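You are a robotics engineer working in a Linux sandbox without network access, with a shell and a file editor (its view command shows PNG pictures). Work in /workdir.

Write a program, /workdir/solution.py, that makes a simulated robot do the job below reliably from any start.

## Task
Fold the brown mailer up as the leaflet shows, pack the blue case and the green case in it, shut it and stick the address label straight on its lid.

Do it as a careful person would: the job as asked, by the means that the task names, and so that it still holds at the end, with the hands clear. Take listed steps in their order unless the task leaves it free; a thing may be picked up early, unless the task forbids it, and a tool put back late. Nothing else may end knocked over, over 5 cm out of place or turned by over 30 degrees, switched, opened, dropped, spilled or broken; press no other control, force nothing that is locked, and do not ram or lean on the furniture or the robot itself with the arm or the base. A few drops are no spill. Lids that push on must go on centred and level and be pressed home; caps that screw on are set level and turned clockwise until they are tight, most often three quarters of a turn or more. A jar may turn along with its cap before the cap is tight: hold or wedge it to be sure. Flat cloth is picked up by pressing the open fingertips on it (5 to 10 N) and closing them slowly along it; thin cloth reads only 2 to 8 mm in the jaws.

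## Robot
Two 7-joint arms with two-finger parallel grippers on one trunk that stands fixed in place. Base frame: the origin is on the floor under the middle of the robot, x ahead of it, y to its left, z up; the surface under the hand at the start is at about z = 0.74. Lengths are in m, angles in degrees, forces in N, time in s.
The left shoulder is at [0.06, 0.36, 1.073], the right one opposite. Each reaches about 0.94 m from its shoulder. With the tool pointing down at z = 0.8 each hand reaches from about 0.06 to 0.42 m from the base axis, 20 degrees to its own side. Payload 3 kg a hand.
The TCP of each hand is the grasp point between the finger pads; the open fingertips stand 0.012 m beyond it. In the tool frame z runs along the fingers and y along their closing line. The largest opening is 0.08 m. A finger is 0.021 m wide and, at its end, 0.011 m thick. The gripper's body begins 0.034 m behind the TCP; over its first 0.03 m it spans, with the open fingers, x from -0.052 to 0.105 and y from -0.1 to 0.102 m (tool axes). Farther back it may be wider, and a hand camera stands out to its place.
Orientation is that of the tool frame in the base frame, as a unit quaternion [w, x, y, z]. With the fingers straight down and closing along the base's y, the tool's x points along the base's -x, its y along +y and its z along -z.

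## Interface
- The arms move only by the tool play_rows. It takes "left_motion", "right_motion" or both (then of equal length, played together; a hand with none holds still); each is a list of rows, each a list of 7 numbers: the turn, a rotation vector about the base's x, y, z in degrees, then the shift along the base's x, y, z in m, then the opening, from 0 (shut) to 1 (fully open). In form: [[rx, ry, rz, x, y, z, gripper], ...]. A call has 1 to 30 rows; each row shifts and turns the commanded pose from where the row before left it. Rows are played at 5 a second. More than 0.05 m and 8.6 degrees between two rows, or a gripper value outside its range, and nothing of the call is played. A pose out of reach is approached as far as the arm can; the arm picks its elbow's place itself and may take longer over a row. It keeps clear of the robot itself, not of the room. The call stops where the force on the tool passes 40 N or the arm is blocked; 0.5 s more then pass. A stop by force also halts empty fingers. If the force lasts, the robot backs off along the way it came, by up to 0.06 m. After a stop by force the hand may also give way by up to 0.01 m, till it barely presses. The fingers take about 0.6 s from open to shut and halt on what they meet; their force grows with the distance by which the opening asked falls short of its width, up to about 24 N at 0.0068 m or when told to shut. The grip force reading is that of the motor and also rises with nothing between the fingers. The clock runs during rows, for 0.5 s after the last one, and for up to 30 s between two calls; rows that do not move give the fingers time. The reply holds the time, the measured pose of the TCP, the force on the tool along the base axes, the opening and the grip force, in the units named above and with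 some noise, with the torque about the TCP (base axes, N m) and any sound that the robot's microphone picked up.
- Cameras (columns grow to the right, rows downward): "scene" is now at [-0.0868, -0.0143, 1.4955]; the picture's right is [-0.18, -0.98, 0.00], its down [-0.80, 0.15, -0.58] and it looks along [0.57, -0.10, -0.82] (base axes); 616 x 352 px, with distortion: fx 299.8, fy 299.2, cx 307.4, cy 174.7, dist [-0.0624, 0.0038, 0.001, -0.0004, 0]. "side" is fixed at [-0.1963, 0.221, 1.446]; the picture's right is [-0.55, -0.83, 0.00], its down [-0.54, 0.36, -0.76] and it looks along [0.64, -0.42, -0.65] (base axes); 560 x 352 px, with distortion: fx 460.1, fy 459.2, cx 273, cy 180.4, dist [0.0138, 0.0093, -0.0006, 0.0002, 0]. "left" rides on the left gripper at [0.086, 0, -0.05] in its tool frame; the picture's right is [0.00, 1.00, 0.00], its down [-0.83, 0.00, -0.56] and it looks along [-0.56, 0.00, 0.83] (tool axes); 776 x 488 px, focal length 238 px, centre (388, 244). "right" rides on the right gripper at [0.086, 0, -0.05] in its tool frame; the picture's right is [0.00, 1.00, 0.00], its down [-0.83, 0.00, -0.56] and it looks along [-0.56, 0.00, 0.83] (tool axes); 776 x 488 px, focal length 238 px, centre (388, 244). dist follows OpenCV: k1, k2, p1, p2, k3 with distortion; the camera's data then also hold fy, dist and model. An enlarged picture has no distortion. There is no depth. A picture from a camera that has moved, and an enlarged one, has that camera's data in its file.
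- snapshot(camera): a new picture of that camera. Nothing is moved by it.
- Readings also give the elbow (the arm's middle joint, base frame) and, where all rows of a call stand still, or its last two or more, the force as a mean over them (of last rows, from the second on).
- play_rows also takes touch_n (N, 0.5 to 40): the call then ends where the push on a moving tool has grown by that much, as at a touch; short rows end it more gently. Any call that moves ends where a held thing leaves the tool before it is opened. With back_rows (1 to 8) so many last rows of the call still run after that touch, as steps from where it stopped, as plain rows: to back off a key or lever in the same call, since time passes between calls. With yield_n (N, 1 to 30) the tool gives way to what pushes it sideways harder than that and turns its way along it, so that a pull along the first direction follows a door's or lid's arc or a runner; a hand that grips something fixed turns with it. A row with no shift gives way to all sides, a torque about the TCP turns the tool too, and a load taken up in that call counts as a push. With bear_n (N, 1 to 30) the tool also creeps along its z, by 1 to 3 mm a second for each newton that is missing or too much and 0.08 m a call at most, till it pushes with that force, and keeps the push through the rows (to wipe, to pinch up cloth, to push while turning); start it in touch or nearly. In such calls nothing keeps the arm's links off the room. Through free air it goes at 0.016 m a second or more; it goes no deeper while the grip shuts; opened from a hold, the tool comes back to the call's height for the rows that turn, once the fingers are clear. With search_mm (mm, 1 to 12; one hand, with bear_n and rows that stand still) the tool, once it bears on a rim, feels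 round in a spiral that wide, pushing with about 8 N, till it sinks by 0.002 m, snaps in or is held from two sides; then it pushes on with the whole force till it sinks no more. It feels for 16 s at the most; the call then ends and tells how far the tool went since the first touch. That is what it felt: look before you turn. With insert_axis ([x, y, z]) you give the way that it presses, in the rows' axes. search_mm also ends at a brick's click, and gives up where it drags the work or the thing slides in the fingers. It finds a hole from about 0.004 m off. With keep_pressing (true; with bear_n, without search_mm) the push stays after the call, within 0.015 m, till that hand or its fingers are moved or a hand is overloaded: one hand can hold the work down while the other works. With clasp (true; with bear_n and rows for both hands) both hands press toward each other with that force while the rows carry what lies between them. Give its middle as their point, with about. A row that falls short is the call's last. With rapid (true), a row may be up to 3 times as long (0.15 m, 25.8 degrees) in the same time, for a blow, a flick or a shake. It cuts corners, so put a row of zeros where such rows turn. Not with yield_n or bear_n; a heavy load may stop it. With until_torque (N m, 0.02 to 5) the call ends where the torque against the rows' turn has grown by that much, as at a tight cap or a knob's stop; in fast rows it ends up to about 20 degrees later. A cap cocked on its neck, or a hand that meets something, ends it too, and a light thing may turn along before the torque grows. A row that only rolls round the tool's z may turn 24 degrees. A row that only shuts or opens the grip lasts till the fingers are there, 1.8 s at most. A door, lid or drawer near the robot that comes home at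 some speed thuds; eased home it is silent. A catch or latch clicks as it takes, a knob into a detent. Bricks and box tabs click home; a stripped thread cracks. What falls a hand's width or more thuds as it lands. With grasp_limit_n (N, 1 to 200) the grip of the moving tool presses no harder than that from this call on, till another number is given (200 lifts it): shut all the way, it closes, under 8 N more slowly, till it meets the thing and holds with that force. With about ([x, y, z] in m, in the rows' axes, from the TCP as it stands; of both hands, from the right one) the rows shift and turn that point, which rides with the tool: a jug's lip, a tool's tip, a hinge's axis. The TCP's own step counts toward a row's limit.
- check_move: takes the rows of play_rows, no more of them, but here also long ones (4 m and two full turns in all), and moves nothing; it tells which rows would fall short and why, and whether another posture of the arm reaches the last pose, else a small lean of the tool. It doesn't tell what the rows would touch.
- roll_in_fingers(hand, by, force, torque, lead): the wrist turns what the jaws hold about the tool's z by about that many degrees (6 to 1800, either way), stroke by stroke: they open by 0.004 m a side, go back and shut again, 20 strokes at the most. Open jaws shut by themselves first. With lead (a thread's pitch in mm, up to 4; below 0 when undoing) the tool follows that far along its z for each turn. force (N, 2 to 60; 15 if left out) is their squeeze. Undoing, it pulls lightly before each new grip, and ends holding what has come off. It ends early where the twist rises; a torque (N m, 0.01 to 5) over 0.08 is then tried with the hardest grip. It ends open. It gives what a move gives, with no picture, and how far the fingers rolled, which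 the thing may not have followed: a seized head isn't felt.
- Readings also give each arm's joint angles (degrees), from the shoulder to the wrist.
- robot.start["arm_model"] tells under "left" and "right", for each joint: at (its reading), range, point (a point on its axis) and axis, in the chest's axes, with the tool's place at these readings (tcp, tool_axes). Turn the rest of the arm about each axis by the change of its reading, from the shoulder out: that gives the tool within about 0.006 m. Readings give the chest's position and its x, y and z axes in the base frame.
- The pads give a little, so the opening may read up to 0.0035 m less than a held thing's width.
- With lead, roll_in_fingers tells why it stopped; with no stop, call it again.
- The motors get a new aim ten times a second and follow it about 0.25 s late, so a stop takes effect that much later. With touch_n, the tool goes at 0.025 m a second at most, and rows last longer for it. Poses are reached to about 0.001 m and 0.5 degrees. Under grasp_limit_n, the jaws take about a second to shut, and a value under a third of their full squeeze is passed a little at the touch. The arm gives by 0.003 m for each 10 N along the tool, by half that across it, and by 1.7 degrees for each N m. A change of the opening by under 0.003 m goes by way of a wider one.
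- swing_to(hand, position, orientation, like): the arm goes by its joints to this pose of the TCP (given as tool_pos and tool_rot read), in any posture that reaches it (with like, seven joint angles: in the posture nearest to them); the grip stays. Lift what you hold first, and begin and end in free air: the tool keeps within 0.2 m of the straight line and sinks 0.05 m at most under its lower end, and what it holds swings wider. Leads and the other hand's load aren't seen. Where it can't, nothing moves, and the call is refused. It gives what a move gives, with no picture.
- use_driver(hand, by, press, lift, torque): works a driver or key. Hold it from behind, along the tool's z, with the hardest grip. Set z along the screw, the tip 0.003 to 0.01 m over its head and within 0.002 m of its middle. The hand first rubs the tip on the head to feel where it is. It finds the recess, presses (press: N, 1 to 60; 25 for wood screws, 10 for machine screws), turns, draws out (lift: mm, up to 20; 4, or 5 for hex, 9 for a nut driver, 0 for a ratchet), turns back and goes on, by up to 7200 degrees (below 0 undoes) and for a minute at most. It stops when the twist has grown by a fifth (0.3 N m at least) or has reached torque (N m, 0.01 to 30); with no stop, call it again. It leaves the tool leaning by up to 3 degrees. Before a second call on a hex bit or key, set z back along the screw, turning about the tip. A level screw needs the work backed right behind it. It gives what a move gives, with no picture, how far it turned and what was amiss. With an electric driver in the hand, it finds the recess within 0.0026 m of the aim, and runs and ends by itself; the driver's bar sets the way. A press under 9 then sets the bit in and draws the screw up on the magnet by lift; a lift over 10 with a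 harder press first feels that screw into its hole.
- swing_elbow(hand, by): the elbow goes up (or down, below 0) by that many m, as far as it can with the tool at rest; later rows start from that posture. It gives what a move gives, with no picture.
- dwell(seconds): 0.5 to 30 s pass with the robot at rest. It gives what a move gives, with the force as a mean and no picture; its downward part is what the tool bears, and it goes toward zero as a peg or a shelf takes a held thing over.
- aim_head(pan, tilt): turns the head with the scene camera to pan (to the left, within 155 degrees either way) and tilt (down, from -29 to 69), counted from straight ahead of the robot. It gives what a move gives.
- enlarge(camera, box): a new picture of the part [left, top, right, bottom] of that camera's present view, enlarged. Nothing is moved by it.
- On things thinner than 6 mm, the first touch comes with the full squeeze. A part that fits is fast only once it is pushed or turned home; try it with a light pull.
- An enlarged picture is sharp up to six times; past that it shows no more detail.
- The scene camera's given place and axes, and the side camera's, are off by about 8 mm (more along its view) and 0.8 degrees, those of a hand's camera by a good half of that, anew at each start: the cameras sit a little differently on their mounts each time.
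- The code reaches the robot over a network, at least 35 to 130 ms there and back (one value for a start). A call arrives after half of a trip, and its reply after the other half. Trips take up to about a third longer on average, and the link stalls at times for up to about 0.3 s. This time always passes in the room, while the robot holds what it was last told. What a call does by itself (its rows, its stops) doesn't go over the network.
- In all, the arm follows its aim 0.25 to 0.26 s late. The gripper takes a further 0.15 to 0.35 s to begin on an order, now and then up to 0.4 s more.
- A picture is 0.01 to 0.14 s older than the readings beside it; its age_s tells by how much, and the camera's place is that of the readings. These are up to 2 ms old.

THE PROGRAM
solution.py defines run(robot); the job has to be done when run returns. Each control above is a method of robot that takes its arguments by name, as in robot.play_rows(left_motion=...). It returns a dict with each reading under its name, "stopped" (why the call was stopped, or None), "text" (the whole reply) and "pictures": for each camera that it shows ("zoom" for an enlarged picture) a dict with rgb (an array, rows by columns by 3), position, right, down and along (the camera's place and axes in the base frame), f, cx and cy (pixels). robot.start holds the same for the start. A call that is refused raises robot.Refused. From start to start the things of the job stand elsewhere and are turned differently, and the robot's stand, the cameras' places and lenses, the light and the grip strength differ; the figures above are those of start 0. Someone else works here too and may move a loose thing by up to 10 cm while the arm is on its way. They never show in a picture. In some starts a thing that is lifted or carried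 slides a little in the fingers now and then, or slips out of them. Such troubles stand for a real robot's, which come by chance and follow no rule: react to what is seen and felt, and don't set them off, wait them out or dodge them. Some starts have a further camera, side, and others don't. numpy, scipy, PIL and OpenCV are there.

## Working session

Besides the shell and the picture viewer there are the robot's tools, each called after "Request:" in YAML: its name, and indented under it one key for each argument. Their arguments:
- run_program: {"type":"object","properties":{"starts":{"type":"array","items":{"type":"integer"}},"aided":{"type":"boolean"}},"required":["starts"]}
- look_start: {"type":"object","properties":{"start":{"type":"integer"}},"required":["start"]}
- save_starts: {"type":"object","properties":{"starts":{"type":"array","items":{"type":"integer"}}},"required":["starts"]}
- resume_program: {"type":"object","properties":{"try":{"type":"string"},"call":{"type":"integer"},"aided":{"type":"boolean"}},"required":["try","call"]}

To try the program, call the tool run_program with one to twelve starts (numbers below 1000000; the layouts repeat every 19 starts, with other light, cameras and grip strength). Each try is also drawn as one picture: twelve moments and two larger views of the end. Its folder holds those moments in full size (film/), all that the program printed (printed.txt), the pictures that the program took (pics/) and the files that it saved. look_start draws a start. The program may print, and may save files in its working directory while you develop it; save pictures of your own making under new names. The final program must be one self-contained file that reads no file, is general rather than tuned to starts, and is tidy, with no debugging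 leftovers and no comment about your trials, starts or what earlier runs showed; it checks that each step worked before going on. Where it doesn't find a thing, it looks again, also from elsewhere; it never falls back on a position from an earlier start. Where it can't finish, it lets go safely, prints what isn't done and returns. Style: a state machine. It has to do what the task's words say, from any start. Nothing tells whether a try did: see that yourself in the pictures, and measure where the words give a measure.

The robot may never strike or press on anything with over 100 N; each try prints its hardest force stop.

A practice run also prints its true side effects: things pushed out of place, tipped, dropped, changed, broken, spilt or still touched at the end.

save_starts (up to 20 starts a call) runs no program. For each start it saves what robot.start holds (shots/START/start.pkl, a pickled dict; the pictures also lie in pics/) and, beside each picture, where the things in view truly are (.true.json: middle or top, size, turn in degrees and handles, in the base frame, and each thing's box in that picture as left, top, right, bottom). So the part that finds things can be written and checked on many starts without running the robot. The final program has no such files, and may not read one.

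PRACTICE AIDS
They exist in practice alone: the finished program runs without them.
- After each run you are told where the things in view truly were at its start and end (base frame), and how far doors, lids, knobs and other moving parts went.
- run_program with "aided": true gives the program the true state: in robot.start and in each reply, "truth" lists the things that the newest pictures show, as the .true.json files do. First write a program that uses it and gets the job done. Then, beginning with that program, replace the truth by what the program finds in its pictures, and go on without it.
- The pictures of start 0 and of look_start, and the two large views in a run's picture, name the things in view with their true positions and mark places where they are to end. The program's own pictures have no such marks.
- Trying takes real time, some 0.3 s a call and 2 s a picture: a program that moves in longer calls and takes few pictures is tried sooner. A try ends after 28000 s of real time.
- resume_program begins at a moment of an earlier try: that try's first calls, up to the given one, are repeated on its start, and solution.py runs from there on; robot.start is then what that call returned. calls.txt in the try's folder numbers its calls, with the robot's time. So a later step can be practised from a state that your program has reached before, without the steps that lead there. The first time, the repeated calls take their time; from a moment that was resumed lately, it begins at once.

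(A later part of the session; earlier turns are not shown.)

```bash
cd /workdir/dev; cat fold.py
```

```text
# ---------------------------------------------------------------- the moves of one hand

CRUISE = 240.0  # height of the fingertips on the way
BITE = 22.0     # how far the fingers reach past a flap's edge
ROOF = 126.0    # bend of the tuck while the lid comes down
SWEEP = ((33, 12), (33, 2), (32, -8), (30, -16), (26, -22), (20, -24), (13, -23), (5, -20), (-4, -18), (-15, -15))
TIPPED = 28.0   # bend of the lid when the fingers take it


class Worker:
    """The moves are written for the right hand at the mailer's right end, and mirrored for the left hand."""

    def __init__(self, hands, eyes, hand):
        self.hands, self.eyes, self.hand = hands, eyes, hand
        self.side = 1 if hand == "right" else -1
        self.holding = None

    @property
    def site(self):
        return self.eyes.site.facing(self.side)

    @property
    def aim(self):
        return self.hands.aim[self.hand]

    @property
    def width(self):
        return self.hands.width(self.hand)

    def grip(self, *place):
        return self.site.grip(*place)

    def move(self, *path, **options):
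        self.hands.move(self.hand, *path, **options)

    def bear(self, newtons, rest=3, toward=DOWN, **options):
        self.move(self.aim, rest=rest, bear_n=newtons, insert_axis=toward.tolist(), **options)

    def look(self):
        self.eyes.check_mailer()

    @staticmethod
    def overhead(pose):
        return pose.raised(max(0.0, CRUISE + TIP - (pose.p[2] - TABLE) / MM))

    def rise(self, width):
        top = self.overhead(self.aim)
        self.move(top, top.opened(width))

    def fly_over(self, pose, *later):
        """Goes to the cruising height over a pose, in a posture that suits the later poses too."""
        self.rise(pose.width)
        self.hands.swing(self.hand, self.overhead(pose), pose, *later, self.overhead((pose, *later)[-1]))

    def travel(self, pose, *later):
        self.fly_over(pose, *later)
        self.move(pose)

    def approach(self, pose, *later):
        """Goes straight to a pose if the hand is already turned for it, else by way of the cruising height."""
        if np.linalg.norm(turn_between(self.aim.R, pose.R)) < 8 and np.linalg.norm(self.aim.p - pose.p) < 0.2:
            self.move(pose)
        else:
            self.travel(pose, *later)

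    def rest(self):
        """Waits beside the work, with the camera looking at it."""
        self.let_go()
        pose = Site(vec(0.43, -0.34 * self.side, TABLE), -90, self.side).grip((0, 0, 270), DOWN, vec(1, -1, 0), FULL_OPENING)
        if np.linalg.norm(self.aim.p - pose.p) > 0.01 or np.linalg.norm(turn_between(self.aim.R, pose.R)) > 3:
            self.fly_over(pose)

    def draw_off(self):
        """Loosens the fingers and takes them out of whatever they were doing."""
        self.hands.take_over(self.hand)
        self.holding = None
        loose = self.aim.opened(min(FULL_OPENING, self.width + 8))
        for pose in (loose, loose.backed(50), loose.backed(50).raised(30)):
            self.hands.play({self.hand: [pose]}, step=12, rest=1)

    def land(self, pose):
        """Comes down to just over a pose and feels for the surface."""
        self.move(pose.raised(3), step=4, rest=2)
        self.bear(4, rest=5)

    # ---- holding

    HOLDS = {"base": ((70, 50, CARD + 4.4), leaning(OUTWARD, 30), OUTWARD, 76),
             "lid": ((58, 147, CARD + 4.4), leaning(OUTWARD, 30), OUTWARD, 56),
             "flap": ((138, 0, CARD + 4.4), leaning(OUTWARD, 30), OUTWARD, 68),
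             "wall": ((68, -6, RIM_Z + 7), leaning(OUTWARD, 70) * cos(9) + BACK * sin(9), leaning(OUTWARD, 160), 46),
             "wall's front": ((68, -23, RIM_Z + 7), leaning(OUTWARD, 70) * cos(9) + BACK * sin(9), leaning(OUTWARD, 160), 20),
             "corner": ((69, -34, RIM_Z + 8), leaning(OUTWARD, 74), UP, 0)}

    def hold(self, part):
        """Pins the mailer down with the fingertips, unless they already do."""
        if self.holding == part and self.hands.force(self.hand)[2] > 12:
            return
        place, again = self.HOLDS[part], self.holding == part
        self.let_go()
        if not again:
            self.fly_over(self.grip(*place))
            self.look()
            self.move(self.overhead(self.grip(*place).backed(40)))
        self.move(self.grip(*place).raised(16).backed(40))
        self.look()
        self.move(self.grip(*place).raised(16))
        self.holding = part
        self.land(self.grip(*place))
        self.bear(12, rest=2)
        self.bear(24, rest=4, keep_pressing=True)

    def hold_back_wall(self):
        """Pinches the end of the back wall and keeps it upright."""
        if self.holding == "back wall":
            return
        self.let_go()
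        self.travel(self.at_ear(1, 50, 6, 56).backed(20), self.at_ear(1, -15, -6, 0))
        self.look()
        self.move(self.at_ear(1, 50, 6, 56), self.at_ear(1, -15, 4, 56), step=15)
        self.holding = "back wall"
        self.move(*[self.at_ear(1, -15, y, width) for y, width in ((0, 34), (-4, 20), (-6, 10), (-6.5, 0))], rest=2)

    def let_go(self):
        part, self.holding = self.holding, None
        if part == "back wall":
            self.move(self.aim.opened(36), rest=1)
            self.move(self.aim.backed(90))
        elif part:
            self.move(self.aim.raised(20), self.aim.raised(20).backed(40))

    # ---- front and back walls

    def raise_flap(self, flap, newtons, pad):
        """Stands a flat flap up by its edge, so that it stays half raised; with one `pad`, or else with the shut fingers' side."""
        length, along_y = flap.length, flap.outward[1] != 0

        def beside():
            if pad:
                return self.grip(flap.at(length + 7, 1), leaning(flap.outward, 4), OUTWARD if along_y else FRONT, 60, flap.outward, 30)
            return self.grip(flap.at(length + 15, 0), leaning(flap.outward, -1), FRONT if along_y else OUTWARD, 0)

        self.travel(beside().raised(40), beside(), beside().raised(length).shifted(self.site.vector(-flap.outward) * length * MM))
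        self.look()
        self.move(beside().raised(17))
        self.land(beside())
        inward = self.site.vector(-flap.outward)
        self.move(self.aim.raised(GIVE * self.hands.force(self.hand)[2] + 0.5), rest=1)
        for _ in range(4):
            before = self.hands.measured(self.hand).p
            self.bear(3.5, rest=6, toward=inward)
            if (self.hands.measured(self.hand).p - before) @ inward < 1.2 * MM:
                break
        self.bear(4)
        self.bear(newtons, rest=4, toward=inward)
        start = self.aim

        def arc(angle, beyond=0.0):
            radius = length + beyond
            return start.raised(radius * sin(angle)).shifted(inward * (length - radius * cos(angle)) * MM)

        self.move(*[arc(angle) for angle in (0.5, 1.2, 2.2, 3.5, 5, 7, 9, 11, 13, 16, 19, 22, 25, 28)], bear_n=newtons, insert_axis=inward.tolist())
        crept = (self.aim.p - arc(28).p) @ inward / MM
        if crept > 12:
            raise Trouble(f"the {flap.name} slipped off the finger")
        start = start.shifted(inward * crept * MM)
        self.move(*[arc(*stage) for stage in ((36, -0.5), (44, -1.5), (52, -2.5), (62, -3.5), (72, -4), (84, -4))], step=6)
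        self.move(arc(70, 2), arc(55, 10), arc(55, 10).raised(15), step=20)

    def pinch_tuck(self, *later):
        """Stands the half-raised tuck up with one pad and pinches it."""
        def pad(out, up, width=60):
            return self.grip(TUCK_FLAP.at(out, up + 1.5), leaning(OUTWARD, 10), OUTWARD, width, BACK, width / 2)

        self.travel(pad(TUCK + 6, 70), pad(TUCK + 6, 4), *later)
        self.look()
        self.move(pad(TUCK + 6, 20))
        self.move(pad(TUCK + 6, 4), pad(TUCK - 2, 4), step=5)
        self.move(*[pad(TUCK * cos(a) - 1, TUCK * sin(a) - low) for a, low in ((26, 14), (34, 14), (42, 14), (50, 15), (60, 18))], step=5)
        self.move(*[pad(out, TUCK - BITE, width) for out, width in ((17, 52), (13, 44), (9, 36), (6, 28), (4, 20), (3, 12), (1, 2))], step=6)
        self.pinch("tuck flap")

    def pinch(self, name):
        self.move(self.aim.opened(0), rest=1)
        if not 0.5 < self.width < 5:
            raise Trouble(f"the {name} is not between the fingers")

    def draw_back_wall(self):
        """Draws lid and back wall over the base by the tuck, so that the wall stays standing."""
        def drawn(angle, radius=WALL + LID + 1):
            lean, reach = np.interp(angle, [70, 155], [0, 10]), TUCK - BITE - HINGE_Z
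            return self.grip((TUCK_FLAP.crease[0], WALL_Y + radius * cos(angle) - reach * sin(lean), HINGE_Z + radius * sin(angle) + reach * cos(lean)),
                             turn(OUTWARD, lean) @ leaning(OUTWARD, 10), OUTWARD, 0)

        self.pinch_tuck(drawn(80), drawn(150), drawn(84))
        self.move(*[drawn(a) for a in range(10, 151, 10)], step=20, rest=1)
        self.move(*[drawn(a, WALL + LID) for a in (135, 120, 100, 84)], step=30)
        self.move(self.aim.opened(40), rest=1)
        self.move(self.aim.raised(45))

    def outside(self, end, out, up, x=32):
        """The fingers' sides that far outside the crease of the back wall (`end` is 1) or of the front wall (-1)."""
        lean = np.interp(out, [-12, 2], [8, 22]) if end > 0 else 8
        return self.grip((x, end * (WALL_Y + 9 + out), up), leaning(BACK * end, lean), BACK * end, 10)

    def on_wall(self, end, angle, radius=42, x=32):
        return self.outside(end, radius * cos(angle) + HINGE_Z * sin(angle), HINGE_Z + radius * sin(angle) - HINGE_Z * cos(angle), x)

    def crease_wall(self, end):
        """Pushes the front or back wall far over the base, so that it springs back nearly upright."""
        away = self.outside(end, *((90, 45) if end > 0 else (62, 50)))
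        self.travel(away, self.on_wall(end, 149, 39), away)
        self.look()
        way = ((40, 38),) if end > 0 else ((62, 22), (58, 10), (50, 13), (44, 21), (36, 28), (26, 35))
        self.move(*[self.outside(end, *at) for at in way + ((14, 40),)], step=10)
        self.move(*[self.on_wall(end, *at) for at in ((90, 42), (105, 42), (120, 42), (135, 41), (143, 40), (149, 39))], step=8, rest=2)
        self.bear(15)
        self.bear(26, rest=5)
        self.move(*[self.on_wall(end, a, 43) for a in (135, 120, 100, 80)], self.outside(end, 30, 45), away, step=20)

    def square_wall(self, end):
        """Pushes the front or back wall upright, so that its ear catches under the rolled side wall."""
        away = self.outside(end, 80 if end > 0 else 40, 46, 0)
        self.travel(away)
        self.look()
        self.move(self.on_wall(end, 64, 46, 0))
        self.move(self.on_wall(end, 78, 46, 0), self.on_wall(end, 87, 46, 0), step=4)
        self.bear(6, rest=8, toward=self.site.vector(FRONT * end))
        self.move(self.on_wall(end, 70, 46, 0), away, step=20)

    # ---- ears and side walls

    def at_ear(self, end, x, y, width, inner=False):
        """The jaws, or the `inner` finger, that far outside an ear's crease. `end` is 1 at the back, -1 at the front."""
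        return self.grip((EAR_X + x, end * (WALL_Y + 6 + y), 36), leaning(OUTWARD, 67), UP, width, FRONT * end, inner * (width + FINGER) / 2)

    def fold_ear(self, end):
        """Sweeps an ear round with one finger, then squeezes it against its wall."""
        jaws, finger = partial(self.at_ear, end), partial(self.at_ear, end, width=46, inner=True)
        self.approach(jaws(33, -WALL_Y, 46).backed(45), finger(33, 32), jaws(-15, 0, 46))
        self.move(finger(33, 32).backed(45))
        self.look()
        self.move(finger(33, 32))
        self.move(*[finger(*at) for at in SWEEP], step=7)
        self.move(*[jaws(-15, y, width) for y, width in ((6, 32), (1, 22), (-2, 14), (-3, 9))], rest=4)
        self.move(*[jaws(*at) for at in ((-15, -6, 26), (-13, -10, 42), (-6, -12, 52), (10, -12, 52))], step=6)
        self.move(self.aim.backed(65))

    def nudge_front_wall(self):
        """Pushes the front wall upright from the side; it comes back only part of the way."""
        jaws = partial(self.at_ear, -1)
        self.approach(jaws(-10, 40, 0).backed(80), jaws(-10, 8, 0))
        self.move(jaws(-10, 40, 0))
        self.move(jaws(-10, 20, 0), jaws(-10, 8, 0), jaws(-10, 22, 0), step=4)
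        self.move(jaws(-10, 40, 0), jaws(-10, 40, 0).backed(80))

    def roll_side(self):
        """Rolls a half-raised side flap over the ears with one finger and presses its tab home. Tells whether it clicked."""
        def finger(x, z, width, lean):
            return self.grip((x, -6, z), leaning(OUTWARD, lean), FRONT, width, INWARD, width / 2 + FINGER)

        def behind(outer, bend, width, lean):
            """The inner finger behind the inner wall, 16 mm from its edge."""
            inner = outer + bend
            edge = vec(SIDE_X, HINGE_Z) + HINGE_Z * vec(sin(inner), -cos(inner))
            edge += sum(length * vec(cos(a), sin(a)) for length, a in ((WALL, outer), (6.7, outer + bend / 2), (59.5, inner)))
            return finger(*edge - 16 * vec(cos(inner), sin(inner)), width, lean)

        upright = behind(65, 78, 74, 26)
        if self.eyes.angles[f"{self.hand} outer wall"] > 30:
            self.travel(upright.raised(40), upright, finger(32, 23, 44, 0))
            self.look()
            self.move(behind(65, 78, 74, 26), step=15)
        else:
            self.travel(finger(208, 80, 0, 8), finger(208, 13, 0, 8), upright, finger(32, 23, 44, 0))
            self.look()
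            self.move(finger(208, 25, 0, 8), step=25)
            self.move(*[finger(x, z, 0, lean) for x, z, lean in ((208, 13, 8), (199, 13, 11), (193, 19, 14), (186, 27, 16), (177, 34, 17), (166, 40, 17))], step=8)
            self.move(*[behind(*stage) for stage in ((6, 66, 0, 22), (18, 66, 0, 22), (30, 66, 0, 22), (40, 68, 20, 25), (52, 72, 50, 25), (65, 78, 74, 26))], step=12)
        self.move(*[behind(*stage) for stage in ((75, 82, 76, 27), (82, 86, 74, 28), (85, 89, 64, 28), (87, 92, 55, 27), (88, 95, 50, 25))], step=7)
        self.move(*[finger(*stage) for stage in ((33, 50, 46, 19), (33, 40, 44, 12), (32, 30, 44, 5), (32, 23, 44, 0))], step=5)
        return self.latch_side()

    def latch_side(self):
        """Squeezes the two side walls together while the palm presses on them."""
        def jaws(x, z, width):
            return self.grip((x, -6, z), DOWN, FRONT, width)

        before = len(self.hands.heard)
        self.move(*[jaws(x, 23, width) for x, width in ((68, 38), (72, 31), (75, 24), (78, 17), (79, 13), (80, 0))], rest=1)
        for newtons in (14, 20, 24, 24):
            self.move(jaws(80, 20, 14), rest=1)
            self.bear(6, rest=4)
            self.bear(newtons, rest=4)
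            self.move(self.aim.opened(9.5), rest=2, patience=1)
            self.move(self.aim.opened(14), rest=1)
            self.bear(23, rest=6)
            if "click" in self.hands.heard[before:]:
                break
        self.move(jaws(80, 23, 15), jaws(76, 23, 36), rest=1)
        self.move(jaws(66, 30, 60), jaws(62, 55, 70), jaws(62, 80, 70), step=10)
        return "click" in self.hands.heard[before:]

    # ---- cases

    def take_case(self, find, offset, *later):
        """Grips a case that far from its middle and lifts it. `find` looks for it and gives its site."""
        def jaws(case, z, width=72):
            return case.grip((offset, 0, z), DOWN, OUTWARD, width)

        self.fly_over(jaws(find(), 0), *later)
        self.move(self.overhead(jaws(find(), 0)))
        self.move(jaws(find(), 110))
        case = find()
        self.move(jaws(case, 110), jaws(case, 30))
        self.move(jaws(case, 6), step=10)
        self.move(jaws(case, 6, 0), rest=2)
        self.move(self.aim.raised(40), step=10, patience=0)
        self.check_case()

    def check_case(self):
        if not 46 < self.width < 56:
            raise Trouble("the case is not between the fingers")

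    def carry(self, *path, step=25):
        self.move(*path, step=step, patience=0)
        self.check_case()

    def park_case(self, place, offset):
        def jaws(z, width=0):
            return place.grip((offset, 0, z), DOWN, OUTWARD, width)

        self.carry(self.aim.raised(20), jaws(66), jaws(18))
        self.move(jaws(7), step=4, patience=0)
        self.move(jaws(7, 72), rest=1)
        self.move(jaws(110, 72))

    def pack_case(self, dip, y):
        """Dips the held case into the box, free end first; the hand's body nudges the lid back."""
        def jaws(y, z, width=0, dip=dip):
            return self.grip((28, y, z), turn(OUTWARD, 10) @ leaning(OUTWARD, dip), OUTWARD, width)

        self.carry(self.aim.raised(90), jaws(-60, 130, dip=0).shifted(self.site.vector(OUTWARD) * 0.17), jaws(-60, 130, dip=0))
        self.look()
        self.carry(jaws(-55, 84, dip=0))
        self.carry(jaws(y, 80, dip=0), jaws(y, 70), step=8)
        self.move(jaws(y, 54), step=4, patience=0)
        self.move(jaws(y, 54, 57), rest=2)
        self.move(jaws(y, 76, 57), jaws(-55, 84, 57), jaws(-55, 130, 57), step=15)

    # ---- lid

    def fold_wing(self):
        """Sweeps a wing of the lid round with one finger, then squeezes it flat on the lid."""
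        along = leaning(OUTWARD, 67)

        def finger(x, y):
            return self.grip((WING_X + x, y, 104), along, UP, 56, FRONT, (56 + FINGER) / 2)

        def jaws(x, y, width):
            return self.grip((WING_X + x, y, 104), along, UP, width)

        def start():
            back, lid = self.eyes.slopes()
            return finger(35, WALL_Y + WALL * cos(back) + 50 * cos(lid) + 24)

        self.approach(start().backed(45))
        self.look()
        self.move(start())
        self.move(*[finger(*at) for at in ((35, 50), (35, 30), (34, 12), (30, 0))], step=9)
        self.move(*[finger(*at) for at in ((20, -4), (8, -2), (-8, 4), (-19, 14), (-26, 22))], step=7)
        self.move(*[jaws(-26, y, width) for y, width in ((50, 42), (47, 28), (45, 14), (45, 0))], rest=3)
        self.move(*[jaws(*at) for at in ((-26, 42, 26), (-22, 38, 48), (-10, 32, 70), (10, 32, 76))], step=6)
        self.move(self.aim.backed(65))

    def crease_tuck(self):
        """Pinches the tuck of the open lid and bends it forward about its crease."""
        def jaws(slope, lean, width=0):
            reach = TUCK - BITE
            return self.grip((36, WALL_Y + (WALL + LID) * cos(slope) - reach * sin(lean), HINGE_Z + (WALL + LID) * sin(slope) + reach * cos(lean)),
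                             leaning(FRONT, lean), OUTWARD, width)

        def slope():
            back, lid = self.eyes.slopes()
            return (WALL * back + LID * lid) / (WALL + LID)

        self.travel(jaws(slope(), 0, 80).raised(50), jaws(56, 66), jaws(78, 38))
        self.look()
        self.move(jaws(slope(), 0, 80).raised(50), jaws(slope(), 0, 80), step=20)
        self.pinch("tuck flap")
        taut = dict(bear_n=3, insert_axis=self.site.vector((0, cos(62), sin(62))).tolist())
        self.move(*[jaws(*stage) for stage in zip(np.linspace(slope(), 56, 10), np.linspace(0, 66, 10))], swing=4, **taut)
        self.move(jaws(64, 48), jaws(74, 40), jaws(78, 38))
        self.move(jaws(78, 38, 36), rest=1)
        self.move(self.aim.backed(45))

    def roof(self, back, lid, tuck, lean=None, rear=False):
        """The pose with one fingertip on the lid and one on the tuck; `back` and `lid` are the slopes of back wall and lid.

        With `lean`, only one of them touches.
        """
        def along(angle):
            return vec(0, cos(angle), sin(angle))

        ridge = vec(36, WALL_Y, HINGE_Z) + WALL * along(back) + LID * along(lid)
        behind = ridge - 28 * along(lid) + HINGE_Z * along(lid - 90)
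        before = ridge + 33 * along(lid + tuck) + HINGE_Z * along(lid + tuck - 90)
        if lean is not None:
            return self.grip(behind if rear else before, leaning(FRONT, lean), OUTWARD, 52, BACK if rear else FRONT, 26)
        return self.grip((behind + before) / 2, np.cross(behind - before, OUTWARD), OUTWARD, np.linalg.norm(behind - before))

    def tip_lid(self):
        """Pushes the lid forward by its tuck and bends the tuck in, till both lie between the fingertips."""
        self.travel(self.roof(85, 90, 45, -25).raised(70), self.roof(85, 115, 110), self.roof(85, 155, ROOF), self.roof(85, 178, 90, -12, True))
        self.look()
        (back, lid), tuck = self.eyes.slopes(), self.eyes.angles["tuck flap"]
        start, tipped = self.roof(back, lid - 8, tuck, -25), back + TIPPED
        self.move(start.raised(45), start.raised(8))
        self.move(*[self.roof(back, *stage) for stage in ((lid - 2, tuck, -25), (tipped - 8, tuck + 8, -25), (tipped - 2, tuck + 18, -22))], step=7)
        self.move(*[self.roof(back, tipped, *stage) for stage in ((76, -16), (87, -8), (97, 0), (107, 4))], step=5, swing=4)
        self.move(self.roof(back, tipped, 110), self.roof(back, tipped + 3, ROOF), rest=2)
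        return back

    def tuck_in(self, back):
        """Takes the lid down till the tuck is behind the front wall, then presses it home."""
        self.move(*[self.roof(back, lid, ROOF) for lid in np.linspace(back + TIPPED + 3, 144, 8)], step=5, swing=3)
        self.move(*[self.roof(back, lid, ROOF) for lid in (150, 155)], step=4, swing=3)
        self.move(*[self.roof(back, lid, 90, lean, True) for lid, lean in ((158, 30), (162, 18), (168, 3), (173, -6), (178, -12))], step=4, swing=3)
        self.bear(8, rest=8)
        self.move(self.aim.raised(15), step=4)
        self.move(self.aim.raised(60))

    # ---- label

    @staticmethod
    def pad_at(site, y, z, beyond, pitch, skew, width):
        """The pose in which the point `beyond` mm past the near fingertip lies at (0, y, z); `skew` swings the hand to the left."""
        across, down = vec(0, sin(pitch), cos(pitch)), vec(0, cos(pitch), -sin(pitch))
        return site.grip(vec(0, y, z) - beyond * down, turn(across, -skew) @ down, INWARD, width, -across, width / 2)

    def take_label(self, find):
        """Bends the label's free end up with one pad, pinches it and peels it off. Returns the hand's skew."""
        arm = self.hands.arms[self.hand]

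        def lifted(label, skew, angle=0, width=60):
            return self.pad_at(label, -LABEL_THIRD * (0.5 + cos(angle)), FEEDER_Z + LABEL_THIRD * sin(angle), -15, 60, skew, width)

        def beside(label, skew):
            return lifted(label, skew).shifted(lifted(label, skew, 0, 44).p - lifted(label, skew).p)

        def way(skew):
            return [beside(label, skew).backed(30).raised(45), beside(label, skew), lifted(label, skew).raised(90)]

        label = find()
        skew = min((0, 10, 20, 30, 40), key=lambda skew: arm.effort(way(skew)) + arm.effort(self.label_way(skew)) + skew / 100)
        self.rise(60)
        self.hands.swing(self.hand, *way(skew))
        self.move(beside(find(), skew).backed(30).raised(10))
        label = find()
        self.move(beside(label, skew).backed(25), beside(label, skew), step=8, rest=1)
        for angle, width in ((0, 44), (20, 30), (40, 16), (60, 0)):
            self.move(lifted(label, skew, angle, width), rest=1, patience=0)
        self.move(*[self.aim.shifted(label.vector(by) * MM) for by in ((0, 4, 22), (0, 10, 60))], step=5, patience=0)
        return skew

    def over_lid(self, skew, height, pitch=60, width=0):
        """The pose in which the held label's bend is that high over its place on the lid."""
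        return self.pad_at(Site(self.site.point((LABEL_X, 0, 0)), self.site.yaw), -LABEL_THIRD / 2, RIM_Z + height, 7, pitch, skew, width)

    def label_way(self, skew):
        return [self.over_lid(skew, *stage) for stage in ((110, 60), (25, 60), (14, 110), (180, 110))]

    def lay_label(self, skew):
        """Lays the label's far end on the lid, pins it with one finger and draws the other off the glue."""
        bend_at = partial(self.over_lid, skew)
        self.move(self.aim.shifted(vec(0, 0.04, 0.03)), patience=0)
        self.hands.swing(self.hand, *self.label_way(skew))
        self.look()
        self.move(bend_at(110), bend_at(60), step=15, patience=0)
        self.look()
        self.move(bend_at(48), bend_at(25), bend_at(16, 72), bend_at(14, 90), bend_at(14, 110), step=5, swing=5, patience=0)
        self.move(bend_at(14, 110, 22), rest=2)
        self.bear(3, rest=8)
        self.bear(9, rest=4)
        away = -self.site.vector((0, sin(110), cos(110))) * MM
        for width in (30, 38, 48, 60):
            self.move(self.aim.shifted(away * (width - self.aim.width) / 2).opened(width), rest=2, bear_n=9, insert_axis=DOWN.tolist())
        self.move(self.aim.raised(40), step=5)

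    def press_label(self, label):
        """Presses the label down all over with the shut fingertips."""
        for y in (0, -LABEL_THIRD, LABEL_THIRD):
            for x in (-12, 12):
                pose = label.grip((x, y, RIM_Z), DOWN, OUTWARD, 0)
                self.approach(pose.raised(25))
                self.land(pose)
                self.bear(10)
                self.move(pose.raised(25))
        self.move(self.aim.raised(60))


def drag(hands, eyes, places, shift, by):
    """Presses shut fingertips on the blank at these places from its middle, and shifts and turns them about it."""
    middle = eyes.site.point(MIDDLE)
    poses = {worker.hand: Site(middle + place, 0).grip((0, 0, CARD), DOWN, vec(0, -worker.side, 0), 0) for worker, place in places.items()}
    for worker in places:
        worker.approach(poses[worker.hand].raised(90))
    eyes.check_mailer()
    if np.linalg.norm(eyes.site.point(MIDDLE) - middle) > 20 * MM:
        return
    hands.move_both({hand: [pose.raised(16)] for hand, pose in poses.items()}, step=25)
    hands.move_both({hand: [pose.raised(3)] for hand, pose in poses.items()}, step=4, rest=2)
    hands.move_both({hand: [hands.aim[hand]] for hand in poses}, rest=5, bear_n=4)
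    hands.play({worker.hand: [worker.aim.shifted(shift * part + turn(UP, by * part) @ place - place) for part in np.linspace(0, 1, 9)]
                for worker, place in places.items()}, step=3, bear_n=8)
    hands.move_both({hand: [hands.aim[hand].raised(90)] for hand in poses})
    eyes.check_mailer()
```

```bash
cd /workdir/dev; cat job.py; cat e41.py; cat dbg.py; cat consts.py
```

```text
# ---------------------------------------------------------------- the job

class Bench:
    """Where there is room for each stage of the work, reckoned from the mat's front right corner (m).

    The leaflet stands behind the mat, a wall and the feeder to its right, and tall fixtures beside its front left corner.
    """

    def __init__(self, front, right, label):
        edge = front - 0.02
        near = max(0.36, np.clip(0.5, edge + 0.06, edge + 0.08))
        easy = max(near, 0.45)
        feeder = label.point((0, 50, 0))[1] + 0.06 * (abs(cos(label.yaw)) + abs(sin(label.yaw)))

        def place(x, from_right, yaw=-90):
            return Site(vec(x, right + from_right, TABLE), yaw)

        self.wall = right - 0.015
        self.turning = place(max(near, edge + 0.105), np.interp(near, [0.36, 0.43], [0.53, 0.48]))
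        self.walls = place(near, max(feeder - right + 0.23, np.interp(near, [0.36, 0.43, 0.5, 0.55], [0.55, 0.48, 0.48, 0.43])),
                           np.interp(near, [0.5, 0.55], [-90, -98]))
        self.ends = {"right": place(easy, np.clip(feeder - right + 0.335, 0.48, 0.555)), "left": place(easy, 0.47)}
        self.slots = [place(max(easy + 0.11, front + 0.19) + behind, 0.755, 90) for behind in (0, 0.09)]
        self.fixtures = np.array([place(front + behind, 0.875).origin for behind in np.linspace(0.07, 0.14, 4)])

    def room(self, pose):
        """The gap between an upright hand and the tall fixtures, in mm."""
        outline = [(0, y, 0) for y in np.linspace(-0.09, 0.09, 7)] + [(x, 0, 0) for x in (-0.03, 0.03, 0.06, 0.09)]
        return np.linalg.norm((pose.p + outline @ pose.R.T)[:, None, :2] - self.fixtures[:, :2], axis=2).min() / MM - 33


class State(Enum):
    SURVEY = "finding the things"
    CLEAR = "clearing the cases off the work place"
    ARRANGE = "turning the blank toward the robot"
    FRONT_FLAP = "raising the front wall"
    TUCK_FLAP = "raising the tuck flap"
    BACK_WALL = "standing the back wall up"
    FRONT_WALL = "standing the front wall up"
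    RIGHT_EARS = "folding the right ears in"
    RIGHT_FLAP = "raising the right side"
    RIGHT_WALL = "rolling the right side in"
    LEFT_EARS = "folding the left ears in"
    LEFT_FLAP = "raising the left side"
    LEFT_WALL = "rolling the left side in"
    PACK = "packing the cases"
    LEFT_WING = "folding the lid's left wing"
    RIGHT_WING = "folding the lid's right wing"
    TUCK = "creasing the tuck"
    SHUT = "shutting the lid"
    LABEL = "sticking the label on"
    PRESS = "pressing the label down"
    DONE = "done"


class Job:
    """Each state does one step and checks it. It returns the state to go to, or None for the next one."""

    ATTEMPTS = 4
    DRAGGED = 0.75  # the share of the fingers' way that a dragged blank follows

    def __init__(self, robot):
        self.robot, self.hands = robot, Hands(robot)
        self.eyes = Eyes(robot, self.hands)
        left, right = self.left, self.right = [Worker(self.hands, self.eyes, hand) for hand in HANDS]
        self.bench = None
        self.packed = []
        self.attempt = 0
        self.steps = {
            State.SURVEY: self.survey, State.CLEAR: self.clear, State.ARRANGE: self.arrange,
            State.FRONT_FLAP: self.raise_front, State.TUCK_FLAP: self.raise_tuck,
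            State.BACK_WALL: self.stand_back_wall, State.FRONT_WALL: self.stand_front_wall,
            State.RIGHT_EARS: partial(self.fold_ears, right), State.RIGHT_FLAP: partial(self.raise_side, right),
            State.RIGHT_WALL: partial(self.roll_side, right),
            State.LEFT_EARS: partial(self.fold_ears, left), State.LEFT_FLAP: partial(self.raise_side, left),
            State.LEFT_WALL: partial(self.roll_side, left),
            State.PACK: self.pack, State.LEFT_WING: partial(self.fold_wing, left), State.RIGHT_WING: partial(self.fold_wing, right),
            State.TUCK: self.crease_tuck, State.SHUT: self.shut, State.LABEL: self.stick_label, State.PRESS: self.press_label}

    def run(self, state=State.SURVEY):
        order, entered = list(State), []
        while state is not State.DONE and entered.count(state) < self.ATTEMPTS:
            entered.append(state)
            self.attempt = entered.count(state)
            try:
                state = self.steps[state]() or order[order.index(state) + 1]
            except (Trouble, self.robot.Refused) as trouble:
                print(f"Trouble {state.value}: {trouble}")
                self.recover()
        self.withdraw()
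        left_over = [step.value for step in order[order.index(state):-1]]
        print("Not done: " + "; ".join(left_over) if left_over else "The mailer is folded, packed, shut and labelled.")

    def recover(self):
        for worker in (self.left, self.right):
            if not worker.holding:
                worker.draw_off()

    def withdraw(self):
        for worker in (self.left, self.right):
            try:
                worker.rest()
            except (Trouble, self.robot.Refused):
                worker.draw_off()

    def expect(self, name, least):
        self.eyes.check_mailer()
        if self.eyes.angles[name] < least:
            raise Trouble(f"the {name} stands at only {self.eyes.angles[name]:.0f} degrees")

    def steady(self, worker, left="flap"):
        """Has the other hand hold the mailer for this one: the left hand by that part, the right hand by its wall."""
        worker.let_go()
        if worker is self.right:
            self.left.hold(left)
        else:
            self.right.hold("wall")

    # ---- making room

    def survey(self):
        self.left.rest()
        self.right.rest()
        self.bench = Bench(*self.eyes.survey())
        self.hands.arms["right"].wall = self.bench.wall

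    def take_case(self, colour, offsets, goal):
        """Takes the case in a grip that leaves the hand room and lets it go on to the goal. Returns the grip's offset."""
        case, arm = self.eyes.find_case(colour), self.hands.arms["left"]

        def way(heading, offset):
            pose, later = (site.grip((offset, 0, z), DOWN, OUTWARD, 0) for site, z in ((Site(case.origin, heading), 6), (goal, 60)))
            return [self.left.overhead(pose), pose, later, self.left.overhead(later)]

        def find():
            seen = self.eyes.find_case(colour)
            return Site(seen.origin, heading + wrap(seen.yaw - heading, 180))

        grips = [(heading, offset) for heading in (case.yaw, case.yaw + 180) for offset in offsets]
        for heading, offset in sorted(grips, key=lambda grip: abs(grip[1]) / 20 - min(self.bench.room(way(*grip)[1]), 20) - 2 * sin(grip[0])):
            if arm.postures(way(heading, offset)):
                self.left.take_case(find, offset, way(heading, offset)[2])
                return offset
        raise Trouble(f"the {colour} case is out of reach")

    def clear(self):
        def distance(colour, slot):
            return np.linalg.norm(self.eyes.cases[colour].origin - slot.origin)

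        def waiting():
            return [colour for colour in CASES if min(distance(colour, slot) for slot in self.bench.slots) > 12 * MM]

        def room(move):
            colour, slot = move
            other = self.eyes.cases[CASES[colour == CASES[0]]]
            return min(np.linalg.norm(other.point((x, 0, 0)) - slot.point((y, 0, 0))) for x in (-23, 23) for y in (-23, 0, 23))

        for _ in CASES:
            if waiting():
                colour, slot = max(((colour, slot) for colour in waiting() for slot in self.bench.slots), key=room)
                self.left.park_case(slot, self.take_case(colour, (0, -36, 36), slot))
                self.eyes.find_case(colour)
        if waiting():
            raise Trouble("a case is not where it was put")

    def arrange(self):
        self.left.rest()
        self.eyes.check_mailer()
        for _ in range(10):
            by = wrap(self.bench.walls.yaw - self.eyes.site.yaw)
            shift = (self.bench.turning if abs(by) > 35 else self.bench.walls).point(MIDDLE) - self.eyes.site.point(MIDDLE)
            if np.linalg.norm(shift) < 12 * MM and abs(by) < 4:
                return
            if np.linalg.norm(shift) > 60 * MM:
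                self.left.rest()
                drag(self.hands, self.eyes, {self.right: -unit(shift) * 30 * MM}, shift / self.DRAGGED, 0)
            else:
                by = np.clip(by / self.DRAGGED, -80, 80)
                apart = turn(UP, -by / 2) @ vec(0, 0.105, 0)
                drag(self.hands, self.eyes, {self.right: -apart, self.left: apart}, shift / self.DRAGGED, by)
        raise Trouble("the blank does not come to its place")

    def make_room(self, worker):
        """Draws the mailer by its left flap to where this hand has room at its end."""
        for _ in range(3):
            site = self.eyes.site
            shift = self.bench.ends[worker.hand].origin - site.origin
            if abs(shift[0]) < 20 * MM and -20 * MM < shift[1] * worker.side < 8 * MM:
                return
            self.left.let_go()
            self.right.rest()
            drag(self.hands, self.eyes, {self.left: site.point((-168, 0, 0)) - site.point(MIDDLE) - shift / 6}, shift / self.DRAGGED, 0)

    # ---- folding

    def raise_front(self):
        self.right.rest()
        self.left.hold("base")
        self.right.raise_flap(FRONT_WALL, 7, pad=True)
        self.expect("front wall", 22)

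    def raise_tuck(self):
        if self.attempt % 2:
            self.steady(self.right)
            self.right.raise_flap(TUCK_LEFT, 7, pad=False)
        else:
            self.right.rest()
            self.left.hold("lid")
            self.right.raise_flap(TUCK_RIGHT, 7, pad=True)
        self.expect("tuck flap", 16)

    def stand_back_wall(self):
        self.steady(self.right)
        if self.eyes.angles["back wall"] < 50:
            if self.eyes.angles["tuck flap"] < 16:
                return State.TUCK_FLAP
            self.right.draw_back_wall()
            self.expect("back wall", 50)
        self.right.crease_wall(1)
        self.expect("back wall", 72)

    def stand_front_wall(self):
        self.make_room(self.right)
        self.steady(self.right)
        self.right.crease_wall(-1)
        self.expect("front wall", 72)

    def fold_ears(self, worker):
        self.make_room(worker)
        for end, name in ((-1, "front ear"), (1, "back ear")):
            if self.eyes.angles[f"{worker.hand} {name}"] < 70:
                self.steady(worker)
                worker.fold_ear(end)
                self.expect(f"{worker.hand} {name}", 70)

    def raise_side(self, worker):
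        self.steady(worker)
        worker.raise_flap(SIDE_FLAP, 4 + (self.attempt > 2), pad=self.attempt % 2 == 0)
        self.eyes.check_mailer()
        if sum(self.eyes.angles[f"{worker.hand} {part}"] for part in ("outer wall", "wall top", "inner wall")) < 18:
            raise Trouble("the side flap did not stay up")

    def roll_side(self, worker):
        """The first side locks both walls by their ears, so these have to be upright then."""
        if worker is self.right:
            self.left.hold_back_wall()
            worker.nudge_front_wall()
            self.expect("front wall", 78)
        else:
            self.steady(worker)
        if not worker.roll_side():
            self.eyes.check_mailer()
            raise Trouble("the tab did not click home")
        if worker is self.right:
            worker.nudge_front_wall()

    # ---- packing, shutting, labelling

    def pack(self):
        for colour in CASES:
            if colour not in self.packed:
                self.steady(self.left)
                self.take_case(colour, (30,), self.left.site)
                self.left.pack_case(*((12, 3) if self.packed else (22, 0)))
                self.eyes.check_packed(colour)
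                self.packed.append(colour)

    def fold_wing(self, worker):
        self.steady(worker, "wall's front")
        worker.fold_wing()
        self.expect(f"{worker.hand} lid wing", 88)

    def crease_tuck(self):
        self.steady(self.right, "corner")
        self.right.crease_tuck()
        self.expect("tuck flap", 35)

    def shut(self):
        self.steady(self.right, "corner")
        back = self.right.tip_lid()
        self.left.let_go()
        self.right.tuck_in(back)
        self.expect("lid", 80)

    def stick_label(self):
        self.left.rest()
        self.right.lay_label(self.right.take_label(self.eyes.find_label))

    def press_label(self):
        self.right.press_label(self.eyes.find_stuck_label())


def run(robot):
    Job(robot).run()
old_latch=Worker.latch_side
def latch(w):
    def jaws(x,z,width): return w.grip((x,-6,z),DOWN,FRONT,width)
    h=w.hand[0]; K='%sow %swt %siw fw bw'%(h,h,h); n=len(w.hands.heard); ok=lambda:'click' in w.hands.heard[n:]
    pk=lambda t:peek(w,t,K,'scene',w.site.point((60,0,45)))
    w.move(*[jaws(x,23,width) for x,width in((68,38),(72,31),(75,24),(78,17),(79,13),(80,0))],rest=1); pk('shut')
    for lim in(3,6):
        if ok(): break
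        w.move(w.aim,rest=4,grasp_limit_n=lim); w.move(jaws(80,18,0),step=2); pk('limit %s gf %s'%(lim,w.hands.reply[w.hand+'_gripper_force']))
        w.bear(10,rest=6); w.bear(18,rest=5); pk('bear18 %s'%ok())
        if not ok(): w.bear(27,rest=6); pk('bear27 %s'%ok())
        w.move(w.aim.opened(15),rest=2,grasp_limit_n=200); w.move(jaws(80,23,15))
        if not ok(): w.move(jaws(80,23,0),rest=2)
    print('  new latch',ok(),lim)
    if not ok(): return old_latch(w)
    w.move(jaws(76,23,36),rest=1); w.move(jaws(66,30,60),jaws(62,55,70),jaws(62,80,70),step=10); return ok()
Worker.latch_side=latch
_chk=TruthEyes.check_mailer
def chk(s):
    _chk(s)
    if D.state in('RIGHT_WALL','LEFT_WALL','PACK','SHUT') and sys._getframe(1).f_code.co_name!='look':
        for k in('front wall','back wall'): s.angle(k)
TruthEyes.check_mailer=chk


import sys,pickle
np.set_printoptions(precision=1,suppress=True,linewidth=220)
class D: log=None; state=''; looks=[]; n=0; pics=[]; told={}
def log(*a):
    D.log=D.log or open('log.txt','w'); print(*a,file=D.log,flush=True)
def short(n): return {'lid':'lid','tuck flap':'tuck'}.get(n,''.join(w[0] for w in n.split()))
def angs(A): return ' '.join('%s=%.0f'%(short(k),v) for k,v in A.items() if abs(v)>2)
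PARTS=['front wall','back wall','lid','tuck flap']+[h+' '+p for h in HANDS for p in('front ear','back ear','outer wall','wall top','inner wall','lid wing')]
class Spy:
    def __init__(s,r): s.r=r; s.start=r.start; s.Refused=r.Refused; s.last=r.start
    def __getattr__(s,n):
        def f(**k):
            D.n+=1; fr=sys._getframe(1); names=[]
            while fr and fr.f_code.co_name!='run':
                if fr.f_code.co_name not in('move','move_both','play','swing_to','<lambda>','<listcomp>'): names.append('%s:%d'%(fr.f_code.co_name,fr.f_lineno))
                fr=fr.f_back
            try: r=getattr(s.r,n)(**k)
            except s.r.Refused as e: log(D.n,n,names[:2],'REFUSED',str(e)[:300]); raise
            if n in('snapshot','enlarge'): return r
            s.last=r; S=getattr(getattr(D,'E',None),'site',None) or Site(vec(0,0,.74),0); t='%d t%.0f %s'%(D.n,r['clock'],'<'.join(names[:2]))
            for h in HANDS:
                if h+'_motion' in k or k.get('hand')==h or r['stopped']:
                    t+=' %s p%s F%s w%.1f'%(h[0].upper(),S.local(np.array(r[h+'_tool_pos'])).round().astype(int),S.components(np.array(r[h+'_force'])).round().astype(int),r[h+'_gripper_width']*1000)
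                    if n=='swing_to' or r['stopped'] or r[h+'_joint angles'][3]>163: t+=' q%s'%np.round(r[h+'_joint angles']).astype(int)
            extra=[l[:260] for l in r['text'].split('\n') if l and not l.startswith(('clock','left_','right_','chest','head','truth'))]
            extra=[l for l in extra if r['stopped'] or any(w in l for w in('heard','reach','short','meet','itself'))]
            log(t,*extra); return r
        return f
class TruthEyes:
    def __init__(s,robot,hands):
        s.robot,s.hands=robot,hands; s.site=None; s.A={p:0. for p in PARTS}; s.fresh=set(); s.cases={}; s.where={}; s.scene=robot.start['pictures'].get('scene'); D.E=s
        s.angles=type('A',(),{'__getitem__':lambda _,k:s.angle(k)})()
    def shot(s,cam,P=None,size=.25):
        if P is None: r=s.robot.snapshot(camera=cam)
        else:
            s.scene=c=s.scene or s.robot.snapshot(camera='scene')['pictures']['scene']
            d=P-c['position']; z=d@c['along']; u=c['f']*(d@c['right'])/z+c['cx']; v=c['f']*(d@c['down'])/z+c['cy']; Hh,W=c['rgb'].shape[:2]; w=c['f']*size/z; h=w*Hh/W
            r=s.robot.enlarge(camera=cam,box=[int(max(0,u-w)),int(max(0,v-h)),int(min(W,u+w)),int(min(Hh,v+h))])
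        D.pics.append((D.n,next(iter(r['pictures'])))); return r.get('truth') or []
    def record(s,kind,T):
        D.looks.append(dict(kind=kind,state=D.state,by=sys._getframe(3).f_code.co_name,pics=D.pics,truth=T,reply={k:v for k,v in s.hands.reply.items() if k not in('pictures','truth','text')},site=s.site and (s.site.origin,s.site.yaw),angles=dict(s.A),fresh=set(s.fresh))); D.pics=[]
    def take(s,T):
        N={t['name'][13:]:t for t in T if t['name'].startswith('brown mailer')}
        for k,t in N.items():
            if 'now' in t: s.A[k]=t['now']; s.fresh.add(k); s.where[k]=vec(*t['centre'])
        return N
    def angle(s,k):
        if k not in s.fresh and k in s.where:
            s.take(s.shot('scene',s.where[k],.03)); D.pics=[]
            if k not in s.fresh: log('STALE',k)
        return s.A[k]
    def check_mailer(s):
        s.fresh=set(); T=s.shot('left')+s.shot('right')+(s.shot('scene',s.site.point((0,30,50)),.32) if s.site else s.shot('scene')); N=s.take(T)
        if '' not in N: T+=s.shot('scene',s.site.point((0,0,0)),.04); N=s.take(T)
        if '' in N:
            t=N['']; c=vec(*t['centre']); yaw=t['yaw']; ys=[yaw]
            for k,a in(('left inner wall',180),('right inner wall',0),('tuck flap',90)):
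                if k in N and abs(s.A[k.replace('inner','outer').replace('tuck flap','back wall')])<3:
                    d=vec(*N[k]['pivot'])-c; ys+=[yaw+wrap(np.degrees(np.arctan2(d[1],d[0]))-a-yaw)]*2
            s.site=Site(vec(c[0],c[1],TABLE),np.mean(ys)); s.tilt=t['tilt']
        else: log('NO BASE')
        s.record('mailer',T); log('   look %.0f %.0f yaw %.1f tilt %.0f'%(*s.site.origin[:2]*1000,s.site.yaw,s.tilt),angs(s.A),'stale:',' '.join(short(k) for k in PARTS if k not in s.fresh))
    def slopes(s): return s.angle('back wall'),s.angle('back wall')+s.angle('lid')
    def things(s,T,name): return [Site(vec(*t['centre'][:2],TABLE),t['yaw']) for t in {tuple(t['centre']):t for t in T if t['name']==name}.values()]
    def survey(s):
        s.check_mailer(); T=D.looks[-1]['truth']+s.robot.start['truth']; c=s.things(T,'case')
        if len(c)<2 or not s.things(T,'address label'): T+=s.shot('scene')+s.shot('scene',vec(s.site.origin[0],.15,TABLE),.3); c=s.things(T,'case')
        s.cases=dict(zip(CASES,c)); s.label=(s.things(T,'address label') or s.things(s.shot('scene',vec(s.site.origin[0]+.05,-.43,.8),.25),'address label') or [Site(vec(*LAYOUTS[D.layout][2:],TABLE),-90)])[0]
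        k=min(LAYOUTS,key=lambda k:np.linalg.norm(s.label.origin[:2]-k[2:])); return k[0],k[1],s.label
    def find_case(s,colour):
        T=s.shot('left')+s.shot('scene',vec(.6,.1,TABLE),.4); c=s.things(T,'case'); other=s.cases[CASES[colour==CASES[0]]]
        c=[x for x in c if np.linalg.norm(x.origin-other.origin)>.02]; s.record('case',T)
        if c: s.cases[colour]=c[0]
        log('   case',colour,s.cases[colour].origin*1000,s.cases[colour].yaw,len(c)); return s.cases[colour]
    def check_packed(s,colour):
        s.check_mailer(); T=[t for t in D.looks[-1]['truth'] if t['name']=='case']
        print('  cases',{(*s.site.local(vec(*t['centre'])).round().tolist(),round(wrap(t['yaw']-s.site.yaw,180)),t['tilt']) for t in T}); s.cases[colour]=min(s.things(T,'case'),key=lambda x:np.linalg.norm(x.origin-s.site.origin))
    def find_label(s):
        T=s.shot('right')+s.shot('scene',s.label.point((0,0,75)),.15); s.label=(s.things(T,'address label') or [s.label])[0]; s.record('label',T); return s.label
    def find_stuck_label(s):
        s.check_mailer(); T=D.looks[-1]['truth']; t=[t for t in T if t['name']=='address label']
        if not t: raise Trouble('no label')
        print('  label',s.site.local(vec(*t[0]['centre'])),wrap(t[0]['yaw']-s.site.yaw),t[0]['tilt']); return s.things(t,'address label')[0]
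def run(robot):
    if 'arm_model' not in robot.start: robot.start['arm_model']=MODEL
    global Eyes
    if TRUTH: Eyes=TruthEyes
    job=Job(Spy(robot)); D.E=job.eyes; D.model=robot.start['arm_model']
    def told(state,f):
        def g():
            D.state=state.name; log('=====',state.name,'call',D.n)
            try: return f()
            finally:
                A=getattr(job.eyes,'A',None) or job.eyes.angles; S=job.eyes.site
                print('%s t%.0f #%d'%(state.name,job.hands.reply['clock'],D.n),'@%.0f %.0f %.0f'%(*S.origin[:2]*1000,S.yaw) if S else '',angs({k:v for k,v in A.items() if abs(v-D.told.get(k,0))>3}))
                D.told.update({k:v for k,v in A.items() if abs(v-D.told.get(k,0))>3})
                pickle.dump(dict(looks=D.looks,model=D.model),open('looks.pkl','wb'))
        return g
    job.steps={k:told(k,f) for k,f in job.steps.items()}
    first=tweak(job)
    if first is not False: job.run(*[first] if first else [])
def tweak(job): pass
def begin(job,layout,**holding):
    D.layout=layout; job.bench=Bench(*job.eyes.survey()); job.hands.arms['right'].wall=job.bench.wall
    for h,part in holding.items(): getattr(job,h).holding=part
def peek(w,tag,keys,cam=None,P=None):
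    E=w.eyes; T=E.shot(cam or w.hand,P,.05); D.pics=[]; N=E.take(T); S=w.site; H=w.hands; b=N.get('')
    log('  PEEK %s #%d'%(tag,D.n),S.local(H.measured(w.hand).p),'F',S.components(H.force(w.hand)),'w%.1f'%w.width,' '.join('%s=%s'%(short(k),N[k]['now']) for k in N if short(k) in keys.split()),'box %s %d t%d'%(S.local(vec(*b['centre']))[:2].round().astype(int),wrap(b['yaw']-S.yaw),b['tilt']) if b else '')
TRUTH=True
LAYOUTS=[(0.272, -0.554, 0.456, -0.49), (0.432, -0.514, 0.675, -0.398), (0.356, -0.51, 0.571, -0.422), (0.348, -0.518, 0.498, -0.437), (0.22, -0.518, 0.513, -0.339), (0.308, -0.566, 0.416, -0.479), (0.516, -0.514, 0.797, -0.39), (0.376, -0.57, 0.434, -0.477), (0.412, -0.586, 0.65, -0.473), (0.264, -0.606, 0.549, -0.439), (0.42, -0.514, 0.64, -0.358), (0.452, -0.51, 0.561, -0.444), (0.412, -0.498, 0.625, -0.434), (0.48, -0.566, 0.661, -0.47), (0.264, -0.574, 0.551, -0.466), (0.336, -0.602, 0.603, -0.527), (0.428, -0.522, 0.496, -0.402), (0.44, -0.522, 0.515, -0.418), (0.404, -0.534, 0.629, -0.439)]
MODEL={'left': {'at': [20.43, -3.72, 5.09, 125.94, 0.39, 57.77, 25.32], 'range': [[-164.0, 164.0], [-99.0, 99.0], [-164.0, 164.0], [6.0, 174.0], [-164.0, 164.0], [-33.0, 179.0], [-209.0, 119.0]], 'point': [[0.06, 0.36, 0.0], [0.06, 0.36, 0.0], [0.0408, 0.3672, 0.3153], [0.1151, 0.3317, 0.3207], [0.4483, 0.1735, 0.1856], [0.4483, 0.1735, 0.1856], [0.5278, 0.1359, 0.0786]], 'axis': [[0.0, 0.0, -1.0], [0.3491, 0.9371, 0.0], [0.0608, -0.0227, -0.9979], [0.4307, 0.9025, 0.0058], [-0.7647, 0.3615, 0.5334], [0.4274, 0.9041, 0.0], [0.0, 0.0, 1.0]], 'slides': [False, False, False, False, False, False, False], 'tcp': [0.5278, 0.1359, -0.0214], 'tool_axes': [[-1.0, -0.0003, 0.0], [-0.0003, 1.0, 0.0], [0.0, 0.0, -1.0]]}, 'right': {'at': [3.0, -0.87, 0.99, 130.07, 0.02, 50.8, 3.96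], 'range': [[-164.0, 164.0], [-99.0, 99.0], [-164.0, 164.0], [6.0, 174.0], [-164.0, 164.0], [-33.0, 179.0], [-209.0, 119.0]], 'point': [[0.06, -0.36, 0.0], [0.06, -0.36, 0.0], [0.0552, -0.3603, 0.316], [0.1375, -0.3545, 0.3172], [0.4864, -0.3302, 0.1385], [0.4864, -0.3302, 0.1385], [0.5742, -0.3241, 0.0315]], 'axis': [[0.0, 0.0, 1.0], [-0.0524, 0.9986, 0.0], [-0.0152, -0.0008, 0.9999], [-0.0696, 0.9976, -0.0003], [0.7731, 0.0538, -0.632], [-0.0694, 0.9976, 0.0], [0.0001, 0.0, -1.0]], 'slides': [False, False, False, False, False, False, False], 'tcp': [0.5742, -0.3241, -0.0685], 'tool_axes': [[-1.0, -0.0003, -0.0001], [-0.0003, 1.0, 0.0], [0.0001, 0.0, -1.0]]}}
```

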